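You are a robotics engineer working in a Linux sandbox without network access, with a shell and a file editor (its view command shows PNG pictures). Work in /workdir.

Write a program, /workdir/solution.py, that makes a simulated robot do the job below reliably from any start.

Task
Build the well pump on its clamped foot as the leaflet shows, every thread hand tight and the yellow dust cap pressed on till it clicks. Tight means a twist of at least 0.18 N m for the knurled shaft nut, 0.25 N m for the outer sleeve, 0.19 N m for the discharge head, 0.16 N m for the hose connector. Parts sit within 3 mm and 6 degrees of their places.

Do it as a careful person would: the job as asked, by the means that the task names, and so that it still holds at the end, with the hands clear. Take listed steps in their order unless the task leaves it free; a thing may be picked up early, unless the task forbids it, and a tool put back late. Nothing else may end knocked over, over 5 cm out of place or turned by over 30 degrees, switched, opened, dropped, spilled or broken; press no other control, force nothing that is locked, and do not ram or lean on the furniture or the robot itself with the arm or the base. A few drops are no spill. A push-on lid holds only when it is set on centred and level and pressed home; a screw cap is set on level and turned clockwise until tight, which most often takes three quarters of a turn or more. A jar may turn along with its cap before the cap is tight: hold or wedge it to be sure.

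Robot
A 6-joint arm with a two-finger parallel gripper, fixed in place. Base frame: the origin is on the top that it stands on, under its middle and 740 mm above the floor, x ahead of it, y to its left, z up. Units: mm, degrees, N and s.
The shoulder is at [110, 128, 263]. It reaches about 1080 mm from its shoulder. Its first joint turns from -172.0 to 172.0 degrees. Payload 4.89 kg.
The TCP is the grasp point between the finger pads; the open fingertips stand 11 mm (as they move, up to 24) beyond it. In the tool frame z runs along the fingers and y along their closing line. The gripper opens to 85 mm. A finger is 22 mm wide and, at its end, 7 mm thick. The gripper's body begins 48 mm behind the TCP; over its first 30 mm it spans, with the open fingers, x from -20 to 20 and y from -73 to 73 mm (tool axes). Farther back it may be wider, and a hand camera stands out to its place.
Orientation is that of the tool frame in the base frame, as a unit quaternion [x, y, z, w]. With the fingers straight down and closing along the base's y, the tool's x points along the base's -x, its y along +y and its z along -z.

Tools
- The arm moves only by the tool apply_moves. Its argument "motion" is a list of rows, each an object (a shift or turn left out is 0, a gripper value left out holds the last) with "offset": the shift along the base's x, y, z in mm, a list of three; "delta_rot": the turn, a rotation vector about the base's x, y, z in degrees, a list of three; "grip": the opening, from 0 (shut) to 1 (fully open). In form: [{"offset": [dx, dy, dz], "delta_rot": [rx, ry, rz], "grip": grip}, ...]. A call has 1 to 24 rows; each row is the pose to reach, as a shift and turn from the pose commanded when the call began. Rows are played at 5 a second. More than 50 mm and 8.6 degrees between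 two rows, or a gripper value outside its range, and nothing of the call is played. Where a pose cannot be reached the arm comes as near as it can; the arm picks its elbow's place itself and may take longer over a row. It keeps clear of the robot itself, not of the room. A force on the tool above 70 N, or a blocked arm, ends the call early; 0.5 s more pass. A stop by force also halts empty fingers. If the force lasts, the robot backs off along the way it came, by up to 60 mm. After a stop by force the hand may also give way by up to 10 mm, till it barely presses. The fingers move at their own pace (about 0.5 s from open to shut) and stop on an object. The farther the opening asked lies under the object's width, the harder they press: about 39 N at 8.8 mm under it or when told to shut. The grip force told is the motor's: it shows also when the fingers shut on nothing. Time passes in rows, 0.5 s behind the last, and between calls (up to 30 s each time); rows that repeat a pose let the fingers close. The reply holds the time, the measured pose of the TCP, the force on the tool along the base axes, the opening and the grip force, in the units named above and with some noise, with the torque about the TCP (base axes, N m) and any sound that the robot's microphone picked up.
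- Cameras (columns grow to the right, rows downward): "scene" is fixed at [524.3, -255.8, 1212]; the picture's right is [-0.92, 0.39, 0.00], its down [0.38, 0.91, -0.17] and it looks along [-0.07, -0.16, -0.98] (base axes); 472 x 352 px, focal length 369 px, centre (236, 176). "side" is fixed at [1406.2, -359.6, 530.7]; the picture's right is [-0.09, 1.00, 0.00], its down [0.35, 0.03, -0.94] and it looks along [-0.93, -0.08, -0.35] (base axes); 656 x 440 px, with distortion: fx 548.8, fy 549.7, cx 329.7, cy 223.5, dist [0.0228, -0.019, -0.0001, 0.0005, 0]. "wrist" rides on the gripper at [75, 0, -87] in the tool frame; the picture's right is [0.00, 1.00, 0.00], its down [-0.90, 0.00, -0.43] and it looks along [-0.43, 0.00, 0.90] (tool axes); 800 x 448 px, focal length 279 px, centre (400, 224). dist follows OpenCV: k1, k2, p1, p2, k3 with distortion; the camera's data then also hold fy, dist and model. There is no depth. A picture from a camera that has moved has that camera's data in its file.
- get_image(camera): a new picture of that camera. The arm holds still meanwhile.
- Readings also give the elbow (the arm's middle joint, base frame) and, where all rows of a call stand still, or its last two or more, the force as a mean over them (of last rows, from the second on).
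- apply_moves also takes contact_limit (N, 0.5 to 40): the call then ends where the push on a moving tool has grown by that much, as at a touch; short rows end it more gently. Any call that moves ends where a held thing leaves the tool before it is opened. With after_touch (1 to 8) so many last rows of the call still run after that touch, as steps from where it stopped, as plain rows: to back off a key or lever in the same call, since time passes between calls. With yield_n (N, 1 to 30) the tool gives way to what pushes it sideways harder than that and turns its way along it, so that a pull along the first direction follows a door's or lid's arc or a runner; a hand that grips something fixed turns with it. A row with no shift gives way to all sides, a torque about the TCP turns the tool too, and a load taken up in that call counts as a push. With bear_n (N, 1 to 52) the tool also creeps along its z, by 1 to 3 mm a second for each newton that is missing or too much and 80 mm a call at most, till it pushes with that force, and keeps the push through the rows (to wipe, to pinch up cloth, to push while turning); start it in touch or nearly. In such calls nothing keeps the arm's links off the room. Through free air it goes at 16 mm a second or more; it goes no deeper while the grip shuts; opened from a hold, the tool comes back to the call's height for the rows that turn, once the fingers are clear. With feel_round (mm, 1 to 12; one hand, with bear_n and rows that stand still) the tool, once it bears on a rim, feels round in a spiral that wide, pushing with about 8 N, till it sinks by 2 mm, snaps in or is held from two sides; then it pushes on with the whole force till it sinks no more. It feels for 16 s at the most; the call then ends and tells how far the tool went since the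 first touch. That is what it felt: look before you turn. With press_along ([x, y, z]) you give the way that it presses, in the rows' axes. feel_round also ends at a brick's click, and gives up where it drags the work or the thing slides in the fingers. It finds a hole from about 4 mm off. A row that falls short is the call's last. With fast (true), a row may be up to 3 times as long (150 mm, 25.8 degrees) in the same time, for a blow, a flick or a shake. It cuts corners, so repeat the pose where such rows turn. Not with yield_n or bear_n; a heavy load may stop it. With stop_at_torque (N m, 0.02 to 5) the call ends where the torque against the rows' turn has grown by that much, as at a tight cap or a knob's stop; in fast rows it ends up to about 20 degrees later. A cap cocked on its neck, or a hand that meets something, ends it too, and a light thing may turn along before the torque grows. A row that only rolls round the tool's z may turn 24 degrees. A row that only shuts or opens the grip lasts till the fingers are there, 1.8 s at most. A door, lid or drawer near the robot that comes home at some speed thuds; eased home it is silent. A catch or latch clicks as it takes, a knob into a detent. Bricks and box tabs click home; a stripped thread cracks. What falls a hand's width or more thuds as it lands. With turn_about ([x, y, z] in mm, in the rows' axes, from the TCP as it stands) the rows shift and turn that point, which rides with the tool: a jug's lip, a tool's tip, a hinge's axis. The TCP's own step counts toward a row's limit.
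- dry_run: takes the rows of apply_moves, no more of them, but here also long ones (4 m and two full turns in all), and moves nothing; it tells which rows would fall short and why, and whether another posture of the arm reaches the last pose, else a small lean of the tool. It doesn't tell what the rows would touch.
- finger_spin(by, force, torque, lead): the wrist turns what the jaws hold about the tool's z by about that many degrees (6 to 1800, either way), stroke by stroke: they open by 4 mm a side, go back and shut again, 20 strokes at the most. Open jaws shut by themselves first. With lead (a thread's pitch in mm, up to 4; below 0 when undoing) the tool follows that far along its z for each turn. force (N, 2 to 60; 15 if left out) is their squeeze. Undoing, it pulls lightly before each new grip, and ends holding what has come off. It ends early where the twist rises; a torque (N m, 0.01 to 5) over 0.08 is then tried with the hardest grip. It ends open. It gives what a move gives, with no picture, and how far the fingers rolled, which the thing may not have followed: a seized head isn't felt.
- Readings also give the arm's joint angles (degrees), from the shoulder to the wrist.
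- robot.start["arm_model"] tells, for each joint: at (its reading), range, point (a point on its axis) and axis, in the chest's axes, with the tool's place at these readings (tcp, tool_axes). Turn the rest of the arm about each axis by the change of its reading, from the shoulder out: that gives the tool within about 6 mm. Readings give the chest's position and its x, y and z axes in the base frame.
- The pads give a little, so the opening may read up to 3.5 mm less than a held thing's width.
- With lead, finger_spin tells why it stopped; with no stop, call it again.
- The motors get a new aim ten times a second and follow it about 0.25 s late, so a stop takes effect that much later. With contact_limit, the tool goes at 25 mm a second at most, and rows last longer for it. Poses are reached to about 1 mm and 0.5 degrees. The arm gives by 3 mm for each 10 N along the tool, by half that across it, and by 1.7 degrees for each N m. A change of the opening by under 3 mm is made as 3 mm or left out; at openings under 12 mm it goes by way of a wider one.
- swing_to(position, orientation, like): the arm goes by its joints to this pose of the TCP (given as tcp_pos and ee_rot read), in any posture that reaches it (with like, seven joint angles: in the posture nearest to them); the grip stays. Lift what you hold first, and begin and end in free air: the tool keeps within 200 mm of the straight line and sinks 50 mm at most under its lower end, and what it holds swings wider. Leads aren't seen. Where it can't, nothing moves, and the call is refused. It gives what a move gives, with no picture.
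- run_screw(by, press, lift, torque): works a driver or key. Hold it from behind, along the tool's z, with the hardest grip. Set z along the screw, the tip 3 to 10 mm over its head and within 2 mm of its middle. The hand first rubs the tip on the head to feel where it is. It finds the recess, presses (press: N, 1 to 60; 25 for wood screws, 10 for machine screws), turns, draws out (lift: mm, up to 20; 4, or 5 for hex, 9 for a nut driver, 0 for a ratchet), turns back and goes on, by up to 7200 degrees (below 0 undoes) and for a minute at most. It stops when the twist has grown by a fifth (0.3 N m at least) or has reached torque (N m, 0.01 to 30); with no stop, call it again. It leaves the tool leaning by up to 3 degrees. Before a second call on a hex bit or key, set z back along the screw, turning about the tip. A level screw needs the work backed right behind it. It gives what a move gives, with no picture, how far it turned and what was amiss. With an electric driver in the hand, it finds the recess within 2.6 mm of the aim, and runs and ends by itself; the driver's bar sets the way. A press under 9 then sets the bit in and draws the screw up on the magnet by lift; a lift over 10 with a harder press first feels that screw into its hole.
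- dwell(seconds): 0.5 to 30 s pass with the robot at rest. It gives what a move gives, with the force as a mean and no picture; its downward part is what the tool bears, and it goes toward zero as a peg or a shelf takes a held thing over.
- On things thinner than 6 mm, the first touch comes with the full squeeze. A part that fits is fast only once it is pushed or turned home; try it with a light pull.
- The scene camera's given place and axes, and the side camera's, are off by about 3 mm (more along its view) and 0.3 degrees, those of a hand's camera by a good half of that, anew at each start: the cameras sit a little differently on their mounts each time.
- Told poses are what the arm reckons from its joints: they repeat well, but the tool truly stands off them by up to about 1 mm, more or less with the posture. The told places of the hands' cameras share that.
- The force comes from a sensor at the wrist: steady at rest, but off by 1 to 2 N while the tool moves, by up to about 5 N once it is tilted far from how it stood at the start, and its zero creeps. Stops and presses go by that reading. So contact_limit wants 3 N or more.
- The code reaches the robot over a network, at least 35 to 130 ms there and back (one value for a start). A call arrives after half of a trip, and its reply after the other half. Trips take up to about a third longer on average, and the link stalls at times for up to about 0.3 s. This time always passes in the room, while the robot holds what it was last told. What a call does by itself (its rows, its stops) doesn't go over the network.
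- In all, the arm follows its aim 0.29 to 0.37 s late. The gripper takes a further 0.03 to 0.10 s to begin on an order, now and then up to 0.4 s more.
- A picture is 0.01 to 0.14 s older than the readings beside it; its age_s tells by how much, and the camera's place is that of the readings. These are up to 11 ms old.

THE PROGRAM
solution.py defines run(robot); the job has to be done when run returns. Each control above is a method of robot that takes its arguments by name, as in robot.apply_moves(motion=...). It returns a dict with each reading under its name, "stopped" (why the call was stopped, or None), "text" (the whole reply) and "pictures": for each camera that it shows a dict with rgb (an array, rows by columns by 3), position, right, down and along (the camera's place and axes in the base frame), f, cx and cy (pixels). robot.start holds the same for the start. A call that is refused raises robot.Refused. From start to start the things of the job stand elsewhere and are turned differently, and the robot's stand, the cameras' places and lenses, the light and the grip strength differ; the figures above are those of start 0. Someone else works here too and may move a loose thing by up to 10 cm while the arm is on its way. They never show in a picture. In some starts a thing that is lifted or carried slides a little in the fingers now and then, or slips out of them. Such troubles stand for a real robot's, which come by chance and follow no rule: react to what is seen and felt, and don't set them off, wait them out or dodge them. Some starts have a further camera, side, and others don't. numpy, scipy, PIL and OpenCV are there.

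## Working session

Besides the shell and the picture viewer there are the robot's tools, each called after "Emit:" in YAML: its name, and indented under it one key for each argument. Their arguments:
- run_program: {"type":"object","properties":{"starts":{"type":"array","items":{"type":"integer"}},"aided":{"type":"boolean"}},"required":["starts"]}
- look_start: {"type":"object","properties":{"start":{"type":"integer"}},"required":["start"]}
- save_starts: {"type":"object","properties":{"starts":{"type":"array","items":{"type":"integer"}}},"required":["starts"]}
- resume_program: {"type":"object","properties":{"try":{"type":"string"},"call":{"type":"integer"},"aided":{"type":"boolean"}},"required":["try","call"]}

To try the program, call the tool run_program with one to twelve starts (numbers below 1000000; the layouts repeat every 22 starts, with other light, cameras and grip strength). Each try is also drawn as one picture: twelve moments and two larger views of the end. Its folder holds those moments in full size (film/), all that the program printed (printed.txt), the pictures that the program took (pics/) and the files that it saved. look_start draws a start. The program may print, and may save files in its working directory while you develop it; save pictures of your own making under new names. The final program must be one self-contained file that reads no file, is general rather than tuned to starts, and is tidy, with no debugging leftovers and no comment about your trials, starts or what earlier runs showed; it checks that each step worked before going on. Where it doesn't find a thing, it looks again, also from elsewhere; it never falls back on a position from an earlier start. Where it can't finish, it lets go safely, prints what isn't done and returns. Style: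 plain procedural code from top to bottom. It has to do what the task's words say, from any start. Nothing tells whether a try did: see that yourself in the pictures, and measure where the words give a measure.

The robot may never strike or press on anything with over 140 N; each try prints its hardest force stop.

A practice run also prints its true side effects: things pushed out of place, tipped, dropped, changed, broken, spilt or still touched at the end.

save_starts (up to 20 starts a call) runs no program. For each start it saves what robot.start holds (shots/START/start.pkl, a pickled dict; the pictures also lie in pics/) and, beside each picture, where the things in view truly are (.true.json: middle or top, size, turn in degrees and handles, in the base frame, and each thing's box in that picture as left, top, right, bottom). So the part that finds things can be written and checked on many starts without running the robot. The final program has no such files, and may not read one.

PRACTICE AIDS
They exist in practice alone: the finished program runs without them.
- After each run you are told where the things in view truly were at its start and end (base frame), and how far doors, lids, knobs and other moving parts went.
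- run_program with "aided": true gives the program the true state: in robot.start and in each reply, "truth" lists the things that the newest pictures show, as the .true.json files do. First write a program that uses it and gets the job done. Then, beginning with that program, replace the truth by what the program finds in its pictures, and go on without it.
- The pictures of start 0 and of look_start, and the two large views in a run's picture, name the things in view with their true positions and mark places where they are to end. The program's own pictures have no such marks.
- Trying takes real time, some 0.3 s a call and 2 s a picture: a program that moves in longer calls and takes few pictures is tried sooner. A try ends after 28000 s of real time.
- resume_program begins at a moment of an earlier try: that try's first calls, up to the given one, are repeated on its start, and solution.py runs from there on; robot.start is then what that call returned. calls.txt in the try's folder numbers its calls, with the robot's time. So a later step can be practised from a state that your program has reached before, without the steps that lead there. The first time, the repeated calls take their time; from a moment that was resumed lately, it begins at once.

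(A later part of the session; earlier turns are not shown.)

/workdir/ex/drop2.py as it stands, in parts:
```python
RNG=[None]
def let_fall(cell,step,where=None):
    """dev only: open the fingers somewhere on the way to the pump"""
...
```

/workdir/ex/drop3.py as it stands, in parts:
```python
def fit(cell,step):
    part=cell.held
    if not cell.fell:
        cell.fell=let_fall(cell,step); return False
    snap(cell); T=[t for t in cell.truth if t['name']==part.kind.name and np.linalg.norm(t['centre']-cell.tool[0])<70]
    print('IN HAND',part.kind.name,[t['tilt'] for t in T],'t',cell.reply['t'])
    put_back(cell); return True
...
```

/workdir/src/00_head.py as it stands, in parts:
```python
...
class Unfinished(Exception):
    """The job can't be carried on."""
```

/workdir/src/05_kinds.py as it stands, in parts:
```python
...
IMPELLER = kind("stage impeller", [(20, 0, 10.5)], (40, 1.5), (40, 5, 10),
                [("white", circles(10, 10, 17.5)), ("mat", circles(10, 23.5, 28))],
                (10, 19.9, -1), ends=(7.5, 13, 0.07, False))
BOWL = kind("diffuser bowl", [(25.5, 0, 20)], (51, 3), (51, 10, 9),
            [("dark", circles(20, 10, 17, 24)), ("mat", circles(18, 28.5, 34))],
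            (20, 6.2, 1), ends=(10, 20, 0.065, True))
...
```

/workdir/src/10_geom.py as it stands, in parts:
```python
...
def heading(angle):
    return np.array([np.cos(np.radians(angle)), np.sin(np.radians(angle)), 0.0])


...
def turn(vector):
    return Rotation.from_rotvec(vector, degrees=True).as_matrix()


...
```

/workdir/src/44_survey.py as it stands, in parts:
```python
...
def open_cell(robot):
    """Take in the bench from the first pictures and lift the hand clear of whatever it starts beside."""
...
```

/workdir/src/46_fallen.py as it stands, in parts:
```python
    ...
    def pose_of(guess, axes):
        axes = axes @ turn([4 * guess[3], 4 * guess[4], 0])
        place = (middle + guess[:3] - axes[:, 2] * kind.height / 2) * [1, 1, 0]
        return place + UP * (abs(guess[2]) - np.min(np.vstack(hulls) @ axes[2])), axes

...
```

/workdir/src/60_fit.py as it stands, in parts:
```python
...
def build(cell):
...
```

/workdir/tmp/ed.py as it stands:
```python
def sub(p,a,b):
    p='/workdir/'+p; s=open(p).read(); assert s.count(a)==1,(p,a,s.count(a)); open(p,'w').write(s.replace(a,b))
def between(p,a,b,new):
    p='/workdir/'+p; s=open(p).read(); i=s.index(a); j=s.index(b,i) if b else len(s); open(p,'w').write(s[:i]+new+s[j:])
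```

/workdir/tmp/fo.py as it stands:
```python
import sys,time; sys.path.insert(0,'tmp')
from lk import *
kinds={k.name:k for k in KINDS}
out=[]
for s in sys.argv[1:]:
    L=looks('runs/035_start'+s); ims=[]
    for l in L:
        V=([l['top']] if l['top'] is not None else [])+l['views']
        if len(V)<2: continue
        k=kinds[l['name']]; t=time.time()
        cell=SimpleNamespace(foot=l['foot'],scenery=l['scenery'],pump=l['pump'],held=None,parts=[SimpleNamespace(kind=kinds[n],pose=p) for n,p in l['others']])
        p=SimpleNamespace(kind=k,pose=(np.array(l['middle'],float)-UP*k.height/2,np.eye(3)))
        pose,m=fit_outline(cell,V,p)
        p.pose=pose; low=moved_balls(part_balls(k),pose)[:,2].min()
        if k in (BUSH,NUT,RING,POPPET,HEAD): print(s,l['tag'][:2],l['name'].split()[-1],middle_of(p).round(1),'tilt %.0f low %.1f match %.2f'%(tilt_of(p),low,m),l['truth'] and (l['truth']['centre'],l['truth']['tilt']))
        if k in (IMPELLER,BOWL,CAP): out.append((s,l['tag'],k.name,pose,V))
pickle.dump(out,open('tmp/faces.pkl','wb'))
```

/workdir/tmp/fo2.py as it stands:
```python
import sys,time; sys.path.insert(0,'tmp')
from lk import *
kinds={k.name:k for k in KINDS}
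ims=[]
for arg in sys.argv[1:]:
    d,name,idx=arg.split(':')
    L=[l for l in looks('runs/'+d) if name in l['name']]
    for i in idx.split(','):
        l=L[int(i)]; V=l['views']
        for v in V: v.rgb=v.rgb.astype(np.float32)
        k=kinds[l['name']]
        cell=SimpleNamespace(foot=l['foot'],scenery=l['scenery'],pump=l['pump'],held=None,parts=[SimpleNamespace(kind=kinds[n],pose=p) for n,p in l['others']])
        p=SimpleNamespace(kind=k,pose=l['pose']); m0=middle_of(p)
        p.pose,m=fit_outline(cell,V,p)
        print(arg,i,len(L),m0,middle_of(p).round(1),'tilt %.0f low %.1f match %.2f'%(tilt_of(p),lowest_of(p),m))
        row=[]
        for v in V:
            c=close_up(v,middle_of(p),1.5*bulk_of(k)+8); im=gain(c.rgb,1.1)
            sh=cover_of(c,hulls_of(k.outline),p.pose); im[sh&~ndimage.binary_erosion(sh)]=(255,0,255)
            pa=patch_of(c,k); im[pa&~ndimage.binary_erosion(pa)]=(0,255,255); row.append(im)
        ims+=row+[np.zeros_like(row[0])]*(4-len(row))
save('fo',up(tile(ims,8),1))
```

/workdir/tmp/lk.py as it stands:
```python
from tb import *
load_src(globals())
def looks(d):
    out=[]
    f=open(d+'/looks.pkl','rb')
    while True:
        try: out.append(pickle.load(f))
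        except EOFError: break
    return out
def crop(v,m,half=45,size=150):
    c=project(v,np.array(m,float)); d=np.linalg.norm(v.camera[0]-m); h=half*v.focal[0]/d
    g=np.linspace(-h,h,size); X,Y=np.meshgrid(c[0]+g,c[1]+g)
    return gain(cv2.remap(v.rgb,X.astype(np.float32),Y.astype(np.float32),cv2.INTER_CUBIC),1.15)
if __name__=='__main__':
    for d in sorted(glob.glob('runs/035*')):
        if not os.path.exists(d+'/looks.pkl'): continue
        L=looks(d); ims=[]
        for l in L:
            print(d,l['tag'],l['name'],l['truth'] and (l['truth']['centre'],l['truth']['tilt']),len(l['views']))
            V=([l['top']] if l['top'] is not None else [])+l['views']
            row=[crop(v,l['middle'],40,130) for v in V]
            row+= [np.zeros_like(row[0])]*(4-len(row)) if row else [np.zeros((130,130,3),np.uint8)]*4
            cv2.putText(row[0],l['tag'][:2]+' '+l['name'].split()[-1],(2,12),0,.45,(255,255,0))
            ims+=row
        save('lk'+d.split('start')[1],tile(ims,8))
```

View /workdir/tmp/fo.png

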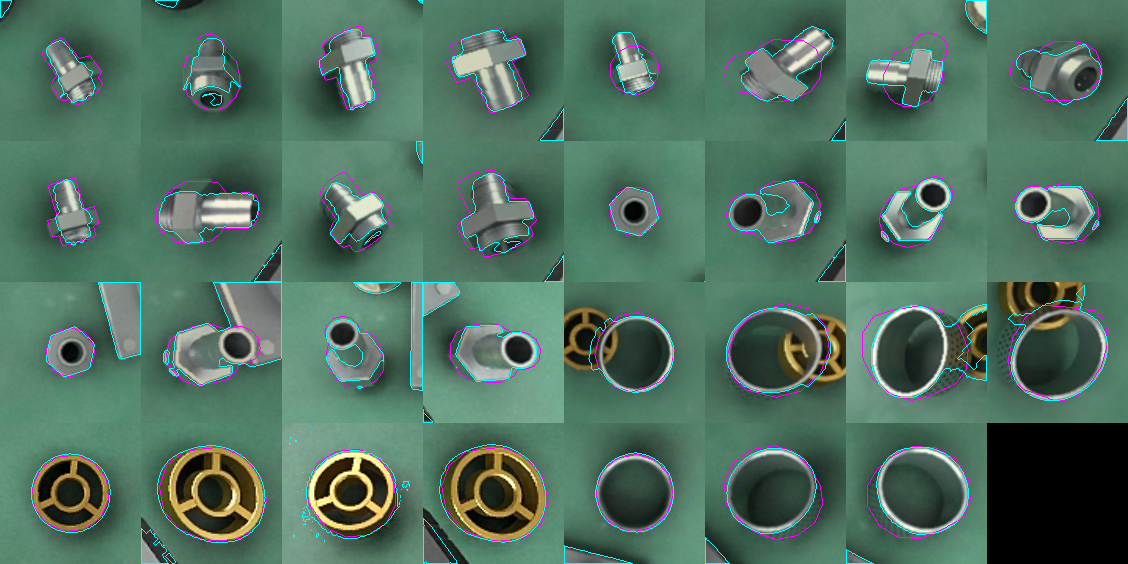

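```bash
cd /workdir && python3 - <<'E'
import sys; sys.path.insert(0,'/workdir/tmp')
from ed import *
L='src/46_fallen.py'
between(L,'    trials = [turn(heading','    for view, worth in zip(views, worths):\n        cover','''    fits = [(0, np.zeros(5), turn(heading(yaw) * tilt))
            for tilt in range(0, 181, 30) for yaw in range(0, 360, 30 if tilt % 180 else 360)]
    for count, tries, stride in ((len(fits), 70, 5), (12, 250, 3)):
        results = [(minimize(cost, guess, (axes,), "Nelder-Mead",
                             options=dict(maxfev=tries, initial_simplex=guess + stride * np.eye(6, 5, -1))), axes)
                   for _, guess, axes in fits[:count]]
        fits = sorted([(result.fun, result.x, axes) for result, axes in results], key=lambda fit: fit[0])
    pose, matches = pose_of(*fits[0][1:]), []
''')
E
time python3 tmp/fo.py 19 20 2 21| sed 's/np.float64//g' | cut -c1-120 | awk '{print $1,$2,$3,$(NF>12?8:7),$0}' | grep -o "^[0-9]* [a-z]* [a-z]*\|tilt.*" | paste - - ; python3 tmp/fo2.py 036_start20:connector:0,1,2,6 036_start5:connector:0 036_start19:ring:0 036_start21:bowl:0  036_start21:bush:0,2
```

```text
19 up bush	tilt 0 low -0.0 match 0.89 ([546.0, -176.0, 9.0], 0)
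19 fl bush	tilt 19 fl bush [ 600.1 -168.8   11.6] tilt 88 low -0.1 match 0.91 ([600.0, -169.0, 12.0], 90)
19 up head	tilt 19 up head [ 210.7 -244.3   17.5] tilt 0 low -0.0 match 0.92 ([209.0, -245.0, 18.0], 0)
19 fl head	tilt 19 fl head [ 553.4 -195.6   17.5] tilt 0 low 0.0 match 0.91 ([553.0, -196.0, 18.0], 0)
19 up nut	tilt 180 low 0.0 match 0.91 ([586.0, -236.0, 5.0], 0)
19 fl nut	tilt 180 low -0.0 match 0.92 None
19 up ring	tilt 19 up ring [ 594.8 -532.1   11.1] tilt 180 low -0.0 match 0.88 None
19 fl ring	tilt 19 fl ring [ 606.3 -526.8   11.1] tilt 180 low 0.0 match 0.88 None
19 up poppet	tilt 0 low -0.0 match 0.89 None
19 fl poppet	tilt 102 low -0.1 match 0.78 None
20 up bush	tilt 0 low 0.0 match 0.89 ([273.0, -756.0, 9.0], 0)
20 fl bush	tilt 87 low -0.1 match 0.90 ([463.0, -99.0, 12.0], 90)
20 up head	tilt 20 up head [  74.  -332.8   17.5] tilt 0 low 0.0 match 0.92 ([73.0, -333.0, 17.0], 0)
20 fl head	tilt 20 fl head [ 306.1 -499.4   26.9] tilt 102 low -0.9 match 0.82 ([306.0, -503.0, 26.0], 110)
20 up nut	tilt 20 up nut [359.8 -83.3   5. ] tilt 0 low 0.0 match 0.90 ([360.0, -84.0, 5.0], 0)
20 up ring	tilt 20 up ring [ 307.4 -296.3   11.1] tilt 0 low 0.0 match 0.88 None
20 fl ring	tilt 20 fl ring [ 417.3 -411.6   11.2] tilt 180 low 0.0 match 0.88 None
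20 up poppet	tilt 20 up poppet [ 324.6 -199.8   16.5] tilt 0 low 0.0 match 0.88 None
20 fl poppet	tilt 20 fl poppet [ 380.7 -299.9    9.4] tilt 102 low 0.1 match 0.79 None
20 up nut	tilt 20 up nut [359.8 -83.4   5. ] tilt 180 low 0.0 match 0.91 None
20 fl nut	tilt 180 low 0.0 match 0.93 None
2 up bush	tilt 0 low 0.0 match 0.91 ([669.0, -407.0, 9.0], 0)
2 fl bush	tilt 2 fl bush [ 388.1 -469.1   11.7] tilt 87 low 0.1 match 0.93 ([388.0, -469.0, 12.0], 90)
2 up head	tilt 2 up head [ 100.9 -259.3   17.5] tilt 0 low 0.0 match 0.92 ([100.0, -259.0, 18.0], 0)
2 fl head	tilt 2 fl head [ 430.8 -300.5   27.2] tilt 108 low -0.3 match 0.90 ([430.0, -300.0, 26.0], 110)
2 up nut	tilt 180 low -0.0 match 0.92 ([356.0, -262.0, 5.0], 0)
2 fl nut	tilt 0 low -0.0 match 0.92 ([359.0, -435.0, 5.0], 180)
2 up ring	tilt 2 up ring [ 277.5 -485.    11.9] tilt 178 low 0.0 match 0.88 None
2 fl ring	tilt 178 low -0.0 match 0.91 None
2 up poppet	tilt 2 up poppet [ 270.3 -151.6   16.5] tilt 0 low 0.0 match 0.92 None
2 fl poppet	tilt 2 fl poppet [ 481.9 -549.2    9.3] tilt 102 low -0.1 match 0.82 None
036_start20:connector:0,1,2,6 0 7 [ 393.74 -567.51   16.  ] [ 394.2 -568.6   16.2] tilt 105 low -0.1 match 0.75
036_start20:connector:0,1,2,6 1 7 [ 413.02 -573.57   17.23] [ 411.5 -574.2   15.8] tilt 107 low -0.5 match 0.78
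036_start20:connector:0,1,2,6 2 7 [ 413.02 -573.57   17.19] [ 414.1 -574.1   17.1] tilt 90 low -0.4 match 0.73
036_start20:connector:0,1,2,6 6 7 [ 406.52 -566.36   21.5 ] [ 408.3 -571.9   21.5] tilt 0 low 0.0 match 0.75
036_start5:connector:0 0 1 [ 568.41 -119.96   16.  ] [ 557.6 -117.    21.6] tilt 0 low 0.0 match 0.84
036_start19:ring:0 0 1 [ 586.44 -475.8    11.  ] [ 584.9 -475.2   20.9] tilt 22 low -0.1 match 0.88
036_start21:bowl:0 0 3 [605.81 -63.43  10.  ] [606.1 -62.6  15.8] tilt 14 low -0.1 match 0.91
036_start21:bush:0,2 0 4 [ 842.69 -234.42    9.  ] [ 843.1 -235.3    9. ] tilt 180 low 0.0 match 0.88
036_start21:bush:0,2 2 4 [649.28  61.71  11.83] [651.1  57.2  11.3] tilt 70 low -0.1 match 0.88
real	1m23.010s
user	1m21.280s
sys	0m1.498s
```

```bash
cd /workdir && cat > ex/drop4.py <<'E'

_bring_over=bring_over; DONE=set()
def bring_over(cell,step):
    if RNG[0] is None: RNG[0]=np.random.default_rng(int(abs(cell.foot[0][0])*10)+SEED)
    n=len(cell.steps)
    if n not in DONE:
        DONE.add(n); u=RNG[0].random(); p=0.22 if step.kind in (IMPELLER,BOWL) else 0.6
        if u<p and let_fall(cell,step,'over' if u<p*OVER else None): return False
    return _bring_over(cell,step)
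_fetch=fetch
def fetch(cell,step):
    if cell.reply['t']>3300: raise Unfinished('test too long')
    return _fetch(cell,step)
def run(robot):
    build(open_cell(robot)); print(' '*3000)
SEED=1; OVER=0.5
E
cat ex/drop2.py ex/drop4.py | ./mk
```

```text
(no output)
```

Emit:
run_program:
  starts: [12,19,20,21,3,7]
  aided: true

```text
start 12: the program ran to its end; ended at 1914 s after 1038 calls; force stops 0; side effects: none; picture: runs/037_start12/film.png
truly, at the start (base frame, mm): strainer ring middle [120.0, -292.0, 11.0], turned -65.0 degrees; stage impeller middle [30.0, -464.0, 5.0], turned 179.0 degrees; diffuser bowl middle [202.0, -463.0, 10.0], turned -75.0 degrees; stage impeller middle [212.0, -709.0, 5.0], turned -65.0 degrees; diffuser bowl middle [186.0, -784.0, 10.0], turned 177.0 degrees; stage impeller middle [-51.0, -684.0, 5.0], turned -71.0 degrees; diffuser bowl middle [174.0, -577.0, 10.0], turned -83.0 degrees; stage impeller middle [-2.0, -857.0, 5.0], turned -46.0 degrees; diffuser bowl middle [304.0, -694.0, 10.0], turned -83.0 degrees; bearing spider middle [18.0, -737.0, 6.0], turned 173.0 degrees; shaft bush middle [123.0, -710.0, 9.0], turned 97.0 degrees; valve poppet middle [291.0, -207.0, 17.0], turned 134.0 degrees; knurled shaft nut middle [136.0, -486.0, 5.0], turned 158.0 degrees; outer sleeve middle [-69.0, -364.0, 30.0], turned -168.0 degrees; discharge head middle [273.0, -334.0, 18.0], turned -154.0 degrees; hose connector middle [3.0, -541.0, 16.0], turned -167.0 degrees
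truly, at the end (base frame, mm): strainer ring middle [101.0, -194.0, 11.0], turned -61.0 degrees; stage impeller middle [30.0, -464.0, 5.0], turned 179.0 degrees; diffuser bowl middle [202.0, -463.0, 10.0], turned -75.0 degrees; stage impeller middle [212.0, -709.0, 5.0], turned -65.0 degrees; diffuser bowl middle [186.0, -784.0, 10.0], turned 177.0 degrees; stage impeller middle [-51.0, -684.0, 5.0], turned -71.0 degrees; diffuser bowl middle [174.0, -577.0, 10.0], turned -83.0 degrees; stage impeller middle [-2.0, -857.0, 5.0], turned -46.0 degrees; diffuser bowl middle [304.0, -694.0, 10.0], turned -83.0 degrees; bearing spider middle [18.0, -737.0, 6.0], turned 173.0 degrees; shaft bush middle [123.0, -710.0, 9.0], turned 97.0 degrees; valve poppet middle [291.0, -207.0, 17.0], turned 134.0 degrees; knurled shaft nut middle [136.0, -486.0, 5.0], turned 158.0 degrees; outer sleeve middle [-69.0, -364.0, 30.0], turned -168.0 degrees; discharge head middle [273.0, -334.0, 18.0], turned -154.0 degrees; hose connector middle [3.0, -541.0, 16.0], turned -167.0 degrees

start 19: the program ran to its end; ended at 3697 s after 1829 calls; force stops 0; side effects: none; picture: runs/037_start19/film.png
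truly, at the start (base frame, mm): strainer ring middle [595.0, -532.0, 11.0], turned -159.0 degrees; stage impeller middle [333.0, -273.0, 5.0], turned 20.0 degrees; diffuser bowl middle [546.0, -324.0, 10.0], turned 97.0 degrees; stage impeller middle [834.0, -394.0, 5.0], turned -123.0 degrees; diffuser bowl middle [471.0, -132.0, 10.0], turned 176.0 degrees; stage impeller middle [641.0, -386.0, 5.0], turned -130.0 degrees; diffuser bowl middle [684.0, -623.0, 10.0], turned -24.0 degrees; stage impeller middle [720.0, -266.0, 5.0], turned 109.0 degrees; diffuser bowl middle [745.0, -357.0, 10.0], turned -12.0 degrees; bearing spider middle [550.0, -454.0, 6.0], turned -134.0 degrees; shaft bush middle [546.0, -176.0, 9.0], turned 30.0 degrees; valve poppet middle [401.0, -66.0, 17.0], turned -145.0 degrees; knurled shaft nut middle [586.0, -236.0, 5.0], turned -132.0 degrees; outer sleeve middle [543.0, -66.0, 30.0], turned -165.0 degrees; discharge head middle [209.0, -245.0, 18.0], turned 171.0 degrees; hose connector middle [363.0, -125.0, 16.0], turned -153.0 degrees
truly, at the end (base frame, mm): strainer ring middle [432.0, -219.0, 33.0], turned -144.0 degrees; stage impeller middle [432.0, -219.0, 62.0], turned 15.0 degrees; diffuser bowl middle [431.0, -220.0, 81.0], turned 85.0 degrees; stage impeller middle [431.0, -219.0, 114.0], turned -107.0 degrees; diffuser bowl middle [431.0, -219.0, 64.0], turned 57.0 degrees; stage impeller middle [431.0, -219.0, 79.0], turned -165.0 degrees; diffuser bowl middle [431.0, -219.0, 115.0], turned -127.0 degrees; stage impeller middle [432.0, -220.0, 96.0], turned 75.0 degrees; diffuser bowl middle [431.0, -220.0, 98.0], turned -27.0 degrees; bearing spider middle [432.0, -219.0, 128.0], turned -120.0 degrees; shaft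 bush middle [608.0, -413.0, 9.0], turned 111.0 degrees; valve poppet middle [401.0, -66.0, 17.0], turned -145.0 degrees; knurled shaft nut middle [586.0, -236.0, 5.0], turned -132.0 degrees; outer sleeve middle [543.0, -66.0, 30.0], turned -165.0 degrees; discharge head middle [209.0, -245.0, 18.0], turned 171.0 degrees; hose connector middle [363.0, -125.0, 16.0], turned -153.0 degrees

start 20: the program ran to its end; ended at 2120 s after 1200 calls; force stops 0; side effects: none; picture: runs/037_start20/film.png
truly, at the start (base frame, mm): strainer ring middle [308.0, -297.0, 11.0], turned 27.0 degrees; stage impeller middle [342.0, -661.0, 5.0], turned -86.0 degrees; diffuser bowl middle [410.0, -368.0, 10.0], turned -167.0 degrees; stage impeller middle [418.0, -469.0, 5.0], turned -121.0 degrees; diffuser bowl middle [210.0, -733.0, 10.0], turned 109.0 degrees; stage impeller middle [182.0, -445.0, 5.0], turned 105.0 degrees; diffuser bowl middle [175.0, -863.0, 10.0], turned -132.0 degrees; stage impeller middle [428.0, -668.0, 5.0], turned 44.0 degrees; diffuser bowl middle [307.0, -575.0, 10.0], turned 7.0 degrees; bearing spider middle [153.0, -573.0, 6.0], turned -179.0 degrees; shaft bush middle [273.0, -756.0, 9.0], turned -22.0 degrees; valve poppet middle [325.0, -200.0, 16.0], turned -129.0 degrees; knurled shaft nut middle [360.0, -84.0, 5.0], turned -139.0 degrees; outer sleeve middle [469.0, -247.0, 29.0], turned 69.0 degrees; discharge head middle [73.0, -333.0, 17.0], turned -124.0 degrees; hose connector middle [381.0, -580.0, 16.0], turned -158.0 degrees
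truly, at the end (base frame, mm): strainer ring middle [300.0, -410.0, 33.0], turned 8.0 degrees; stage impeller middle [342.0, -661.0, 5.0], turned -86.0 degrees; diffuser bowl middle [410.0, -368.0, 10.0], turned -167.0 degrees; stage impeller middle [418.0, -469.0, 5.0], turned -121.0 degrees; diffuser bowl middle [210.0, -733.0, 10.0], turned 109.0 degrees; stage impeller middle [182.0, -445.0, 5.0], turned 105.0 degrees; diffuser bowl middle [175.0, -863.0, 10.0], turned -132.0 degrees; stage impeller middle [428.0, -668.0, 5.0], turned 44.0 degrees; diffuser bowl middle [307.0, -575.0, 10.0], turned 7.0 degrees; bearing spider middle [153.0, -573.0, 6.0], turned -179.0 degrees; shaft bush middle [273.0, -756.0, 9.0], turned -22.0 degrees; valve poppet middle [325.0, -200.0, 16.0], turned -129.0 degrees; knurled shaft nut middle [360.0, -84.0, 5.0], turned -139.0 degrees; outer sleeve middle [469.0, -247.0, 29.0], turned 69.0 degrees; discharge head middle [73.0, -333.0, 17.0], turned -124.0 degrees; hose connector middle [381.0, -580.0, 16.0], turned -158.0 degrees

start 21: the program ran to its end; ended at 1882 s after 1017 calls; force stops 0; side effects: none; picture: runs/037_start21/film.png
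truly, at the start (base frame, mm): strainer ring middle [615.0, -186.0, 11.0], turned 142.0 degrees; stage impeller middle [553.0, 62.0, 5.0], turned 114.0 degrees; diffuser bowl middle [721.0, -183.0, 10.0], turned -93.0 degrees; stage impeller middle [614.0, -94.0, 5.0], turned -115.0 degrees; diffuser bowl middle [748.0, 98.0, 10.0], turned -43.0 degrees; stage impeller middle [895.0, -50.0, 5.0], turned 18.0 degrees; diffuser bowl middle [718.0, -61.0, 10.0], turned -59.0 degrees; stage impeller middle [820.0, -44.0, 5.0], turned 21.0 degrees; diffuser bowl middle [1000.0, -46.0, 10.0], turned -59.0 degrees; bearing spider middle [596.0, -284.0, 6.0], turned -76.0 degrees; shaft bush middle [893.0, -223.0, 9.0], turned 136.0 degrees; valve poppet middle [613.0, -27.0, 17.0], turned 159.0 degrees; knurled shaft nut middle [416.0, -148.0, 5.0], turned 83.0 degrees; outer sleeve middle [452.0, -251.0, 30.0], turned 41.0 degrees; discharge head middle [184.0, -87.0, 18.0], turned -156.0 degrees; hose connector middle [480.0, -34.0, 16.0], turned -113.0 degrees
truly, at the end (base frame, mm): strainer ring middle [299.0, -417.0, 11.0], turned 127.0 degrees; stage impeller middle [553.0, 62.0, 5.0], turned 114.0 degrees; diffuser bowl middle [721.0, -183.0, 10.0], turned -93.0 degrees; stage impeller middle [614.0, -94.0, 5.0], turned -115.0 degrees; diffuser bowl middle [748.0, 98.0, 10.0], turned -43.0 degrees; stage impeller middle [895.0, -50.0, 5.0], turned 18.0 degrees; diffuser bowl middle [718.0, -61.0, 10.0], turned -59.0 degrees; stage impeller middle [820.0, -44.0, 5.0], turned 21.0 degrees; diffuser bowl middle [1000.0, -46.0, 10.0], turned -59.0 degrees; bearing spider middle [596.0, -284.0, 6.0], turned -76.0 degrees; shaft bush middle [893.0, -223.0,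 9.0], turned 136.0 degrees; valve poppet middle [613.0, -27.0, 17.0], turned 159.0 degrees; knurled shaft nut middle [416.0, -148.0, 5.0], turned 83.0 degrees; outer sleeve middle [452.0, -251.0, 30.0], turned 41.0 degrees; discharge head middle [184.0, -87.0, 18.0], turned -156.0 degrees; hose connector middle [480.0, -34.0, 16.0], turned -113.0 degrees

start 3: the program ran to its end; ended at 1543 s after 683 calls; force stops 0; side effects: none; picture: runs/037_start3/film.png
truly, at the start (base frame, mm): strainer ring middle [556.0, -651.0, 11.0], turned 57.0 degrees; stage impeller middle [479.0, -524.0, 5.0], turned 86.0 degrees; diffuser bowl middle [534.0, -447.0, 10.0], turned -149.0 degrees; stage impeller middle [658.0, -642.0, 5.0], turned 24.0 degrees; diffuser bowl middle [279.0, -564.0, 10.0], turned 179.0 degrees; stage impeller middle [393.0, -484.0, 5.0], turned 24.0 degrees; diffuser bowl middle [632.0, -518.0, 10.0], turned -176.0 degrees; stage impeller middle [495.0, -774.0, 5.0], turned -70.0 degrees; diffuser bowl middle [656.0, -800.0, 10.0], turned -162.0 degrees; bearing spider middle [440.0, -361.0, 6.0], turned -71.0 degrees; shaft bush middle [585.0, -569.0, 9.0], turned -117.0 degrees; valve poppet middle [127.0, -344.0, 17.0], turned -20.0 degrees; knurled shaft nut middle [352.0, -394.0, 5.0], turned 55.0 degrees; outer sleeve middle [304.0, -254.0, 30.0], turned 158.0 degrees; discharge head middle [187.0, -392.0, 18.0], turned -48.0 degrees; hose connector middle [216.0, -314.0, 16.0], turned -44.0 degrees
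truly, at the end (base frame, mm): strainer ring middle [290.0, -432.0, 33.0], turned 47.0 degrees; stage impeller middle [290.0, -432.0, 79.0], turned 76.0 degrees; diffuser bowl middle [290.0, -432.0, 81.0], turned -164.0 degrees; stage impeller middle [290.0, -431.0, 113.0], turned 75.0 degrees; diffuser bowl middle [290.0, -432.0, 64.0], turned 179.0 degrees; stage impeller middle [290.0, -432.0, 62.0], turned 14.0 degrees; diffuser bowl middle [290.0, -432.0, 98.0], turned -161.0 degrees; stage impeller middle [290.0, -432.0, 96.0], turned -165.0 degrees; diffuser bowl middle [290.0, -432.0, 115.0], turned -42.0 degrees; bearing spider middle [290.0, -431.0, 128.0], turned -87.0 degrees; shaft bush middle [290.0, -432.0, 134.0], turned -132.0 degrees; valve poppet middle [290.0, -431.0, 190.0], turned -7.0 degrees; knurled shaft nut middle [290.0, -431.0, 147.0], turned -117.0 degrees; outer sleeve middle [290.0, -431.0, 106.0], turned 80.0 degrees; discharge head middle [290.0, -431.0, 176.0], turned -60.0 degrees; hose connector middle [290.0, -431.0, 208.0], turned 19.0 degrees

start 7: the program ran to its end; ended at 1692 s after 790 calls; force stops 0; side effects: none; picture: runs/037_start7/film.png
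truly, at the start (base frame, mm): strainer ring middle [391.0, -609.0, 11.0], turned 87.0 degrees; stage impeller middle [382.0, -478.0, 5.0], turned 2.0 degrees; diffuser bowl middle [491.0, -356.0, 10.0], turned -11.0 degrees; stage impeller middle [503.0, -579.0, 5.0], turned 74.0 degrees; diffuser bowl middle [267.0, -502.0, 10.0], turned -140.0 degrees; stage impeller middle [253.0, -899.0, 5.0], turned 177.0 degrees; diffuser bowl middle [176.0, -472.0, 10.0], turned 60.0 degrees; stage impeller middle [228.0, -790.0, 5.0], turned 36.0 degrees; diffuser bowl middle [376.0, -720.0, 10.0], turned 92.0 degrees; bearing spider middle [217.0, -589.0, 6.0], turned -173.0 degrees; shaft bush middle [262.0, -668.0, 9.0], turned -122.0 degrees; valve poppet middle [418.0, -350.0, 16.0], turned 24.0 degrees; knurled shaft nut middle [320.0, -292.0, 5.0], turned 129.0 degrees; outer sleeve middle [189.0, -317.0, 29.0], turned -151.0 degrees; discharge head middle [177.0, -138.0, 17.0], turned 73.0 degrees; hose connector middle [425.0, -56.0, 16.0], turned 160.0 degrees
truly, at the end (base frame, mm): strainer ring middle [300.0, -410.0, 33.0], turned 86.0 degrees; stage impeller middle [300.0, -410.0, 62.0], turned -30.0 degrees; diffuser bowl middle [301.0, -410.0, 98.0], turned -42.0 degrees; stage impeller middle [300.0, -410.0, 79.0], turned 30.0 degrees; diffuser bowl middle [300.0, -410.0, 81.0], turned -143.0 degrees; stage impeller middle [300.0, -410.0, 113.0], turned 91.0 degrees; diffuser bowl middle [300.0, -410.0, 64.0], turned 74.0 degrees; stage impeller middle [300.0, -410.0, 96.0], turned 90.0 degrees; diffuser bowl middle [300.0, -410.0, 115.0], turned 90.0 degrees; bearing spider middle [300.0, -410.0, 128.0], turned -158.0 degrees; shaft bush middle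 [300.0, -410.0, 133.0], turned -90.0 degrees; valve poppet middle [300.0, -410.0, 190.0], turned -6.0 degrees; knurled shaft nut middle [300.0, -410.0, 147.0], turned 52.0 degrees; outer sleeve middle [300.0, -410.0, 106.0], turned 144.0 degrees; discharge head middle [300.0, -410.0, 176.0], turned 4.0 degrees; hose connector middle [300.0, -410.0, 208.0], turned -56.0 degrees
```

```bash
cd /workdir && ls && ls runs | tail -30 && wc -l src/*.py && cat mk pr
```

```text
ex
mk
pics
pr
runs
shots
solution.py
src
start0
tb.py
tmp
032_start16
032_start17
032_start8
032_start9
033_start12
033_start19
033_start20
033_start21
033_start3
033_start5
034_start19
034_start2
034_start20
034_start21
035_start19
035_start2
035_start20
035_start21
036_start12
036_start19
036_start20
036_start21
036_start3
036_start5
037_start12
037_start19
037_start20
037_start21
037_start3
037_start7
   20 src/00_head.py
   76 src/05_kinds.py
  112 src/10_geom.py
   97 src/20_room.py
  136 src/30_move.py
  127 src/40_see.py
   48 src/42_bench.py
  141 src/43_find.py
  180 src/44_survey.py
  157 src/46_fallen.py
   55 src/50_grasp.py
  186 src/55_handle.py
  337 src/60_fit.py
 1672 total
#!/bin/bash
cat src/*.py ex/dbg.py - > solution.py
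#!/bin/bash
# print a run's log, shortened: pr 029_start1 [width]
cat runs/$1/printed.txt | sed -e "s/{'bear_n': 8, 'feel_round'.*//; s/it sank and bears again, or is held from two sides/SANK/; s/the tool went since the first touch/went/; s/{'contact_limit': \([0-9]*\)}/L\1/; s/the twist at the wrist rose to the torque asked for/TWIST/" | grep -v '^ *$' | cut -c1-${2:-150}
```

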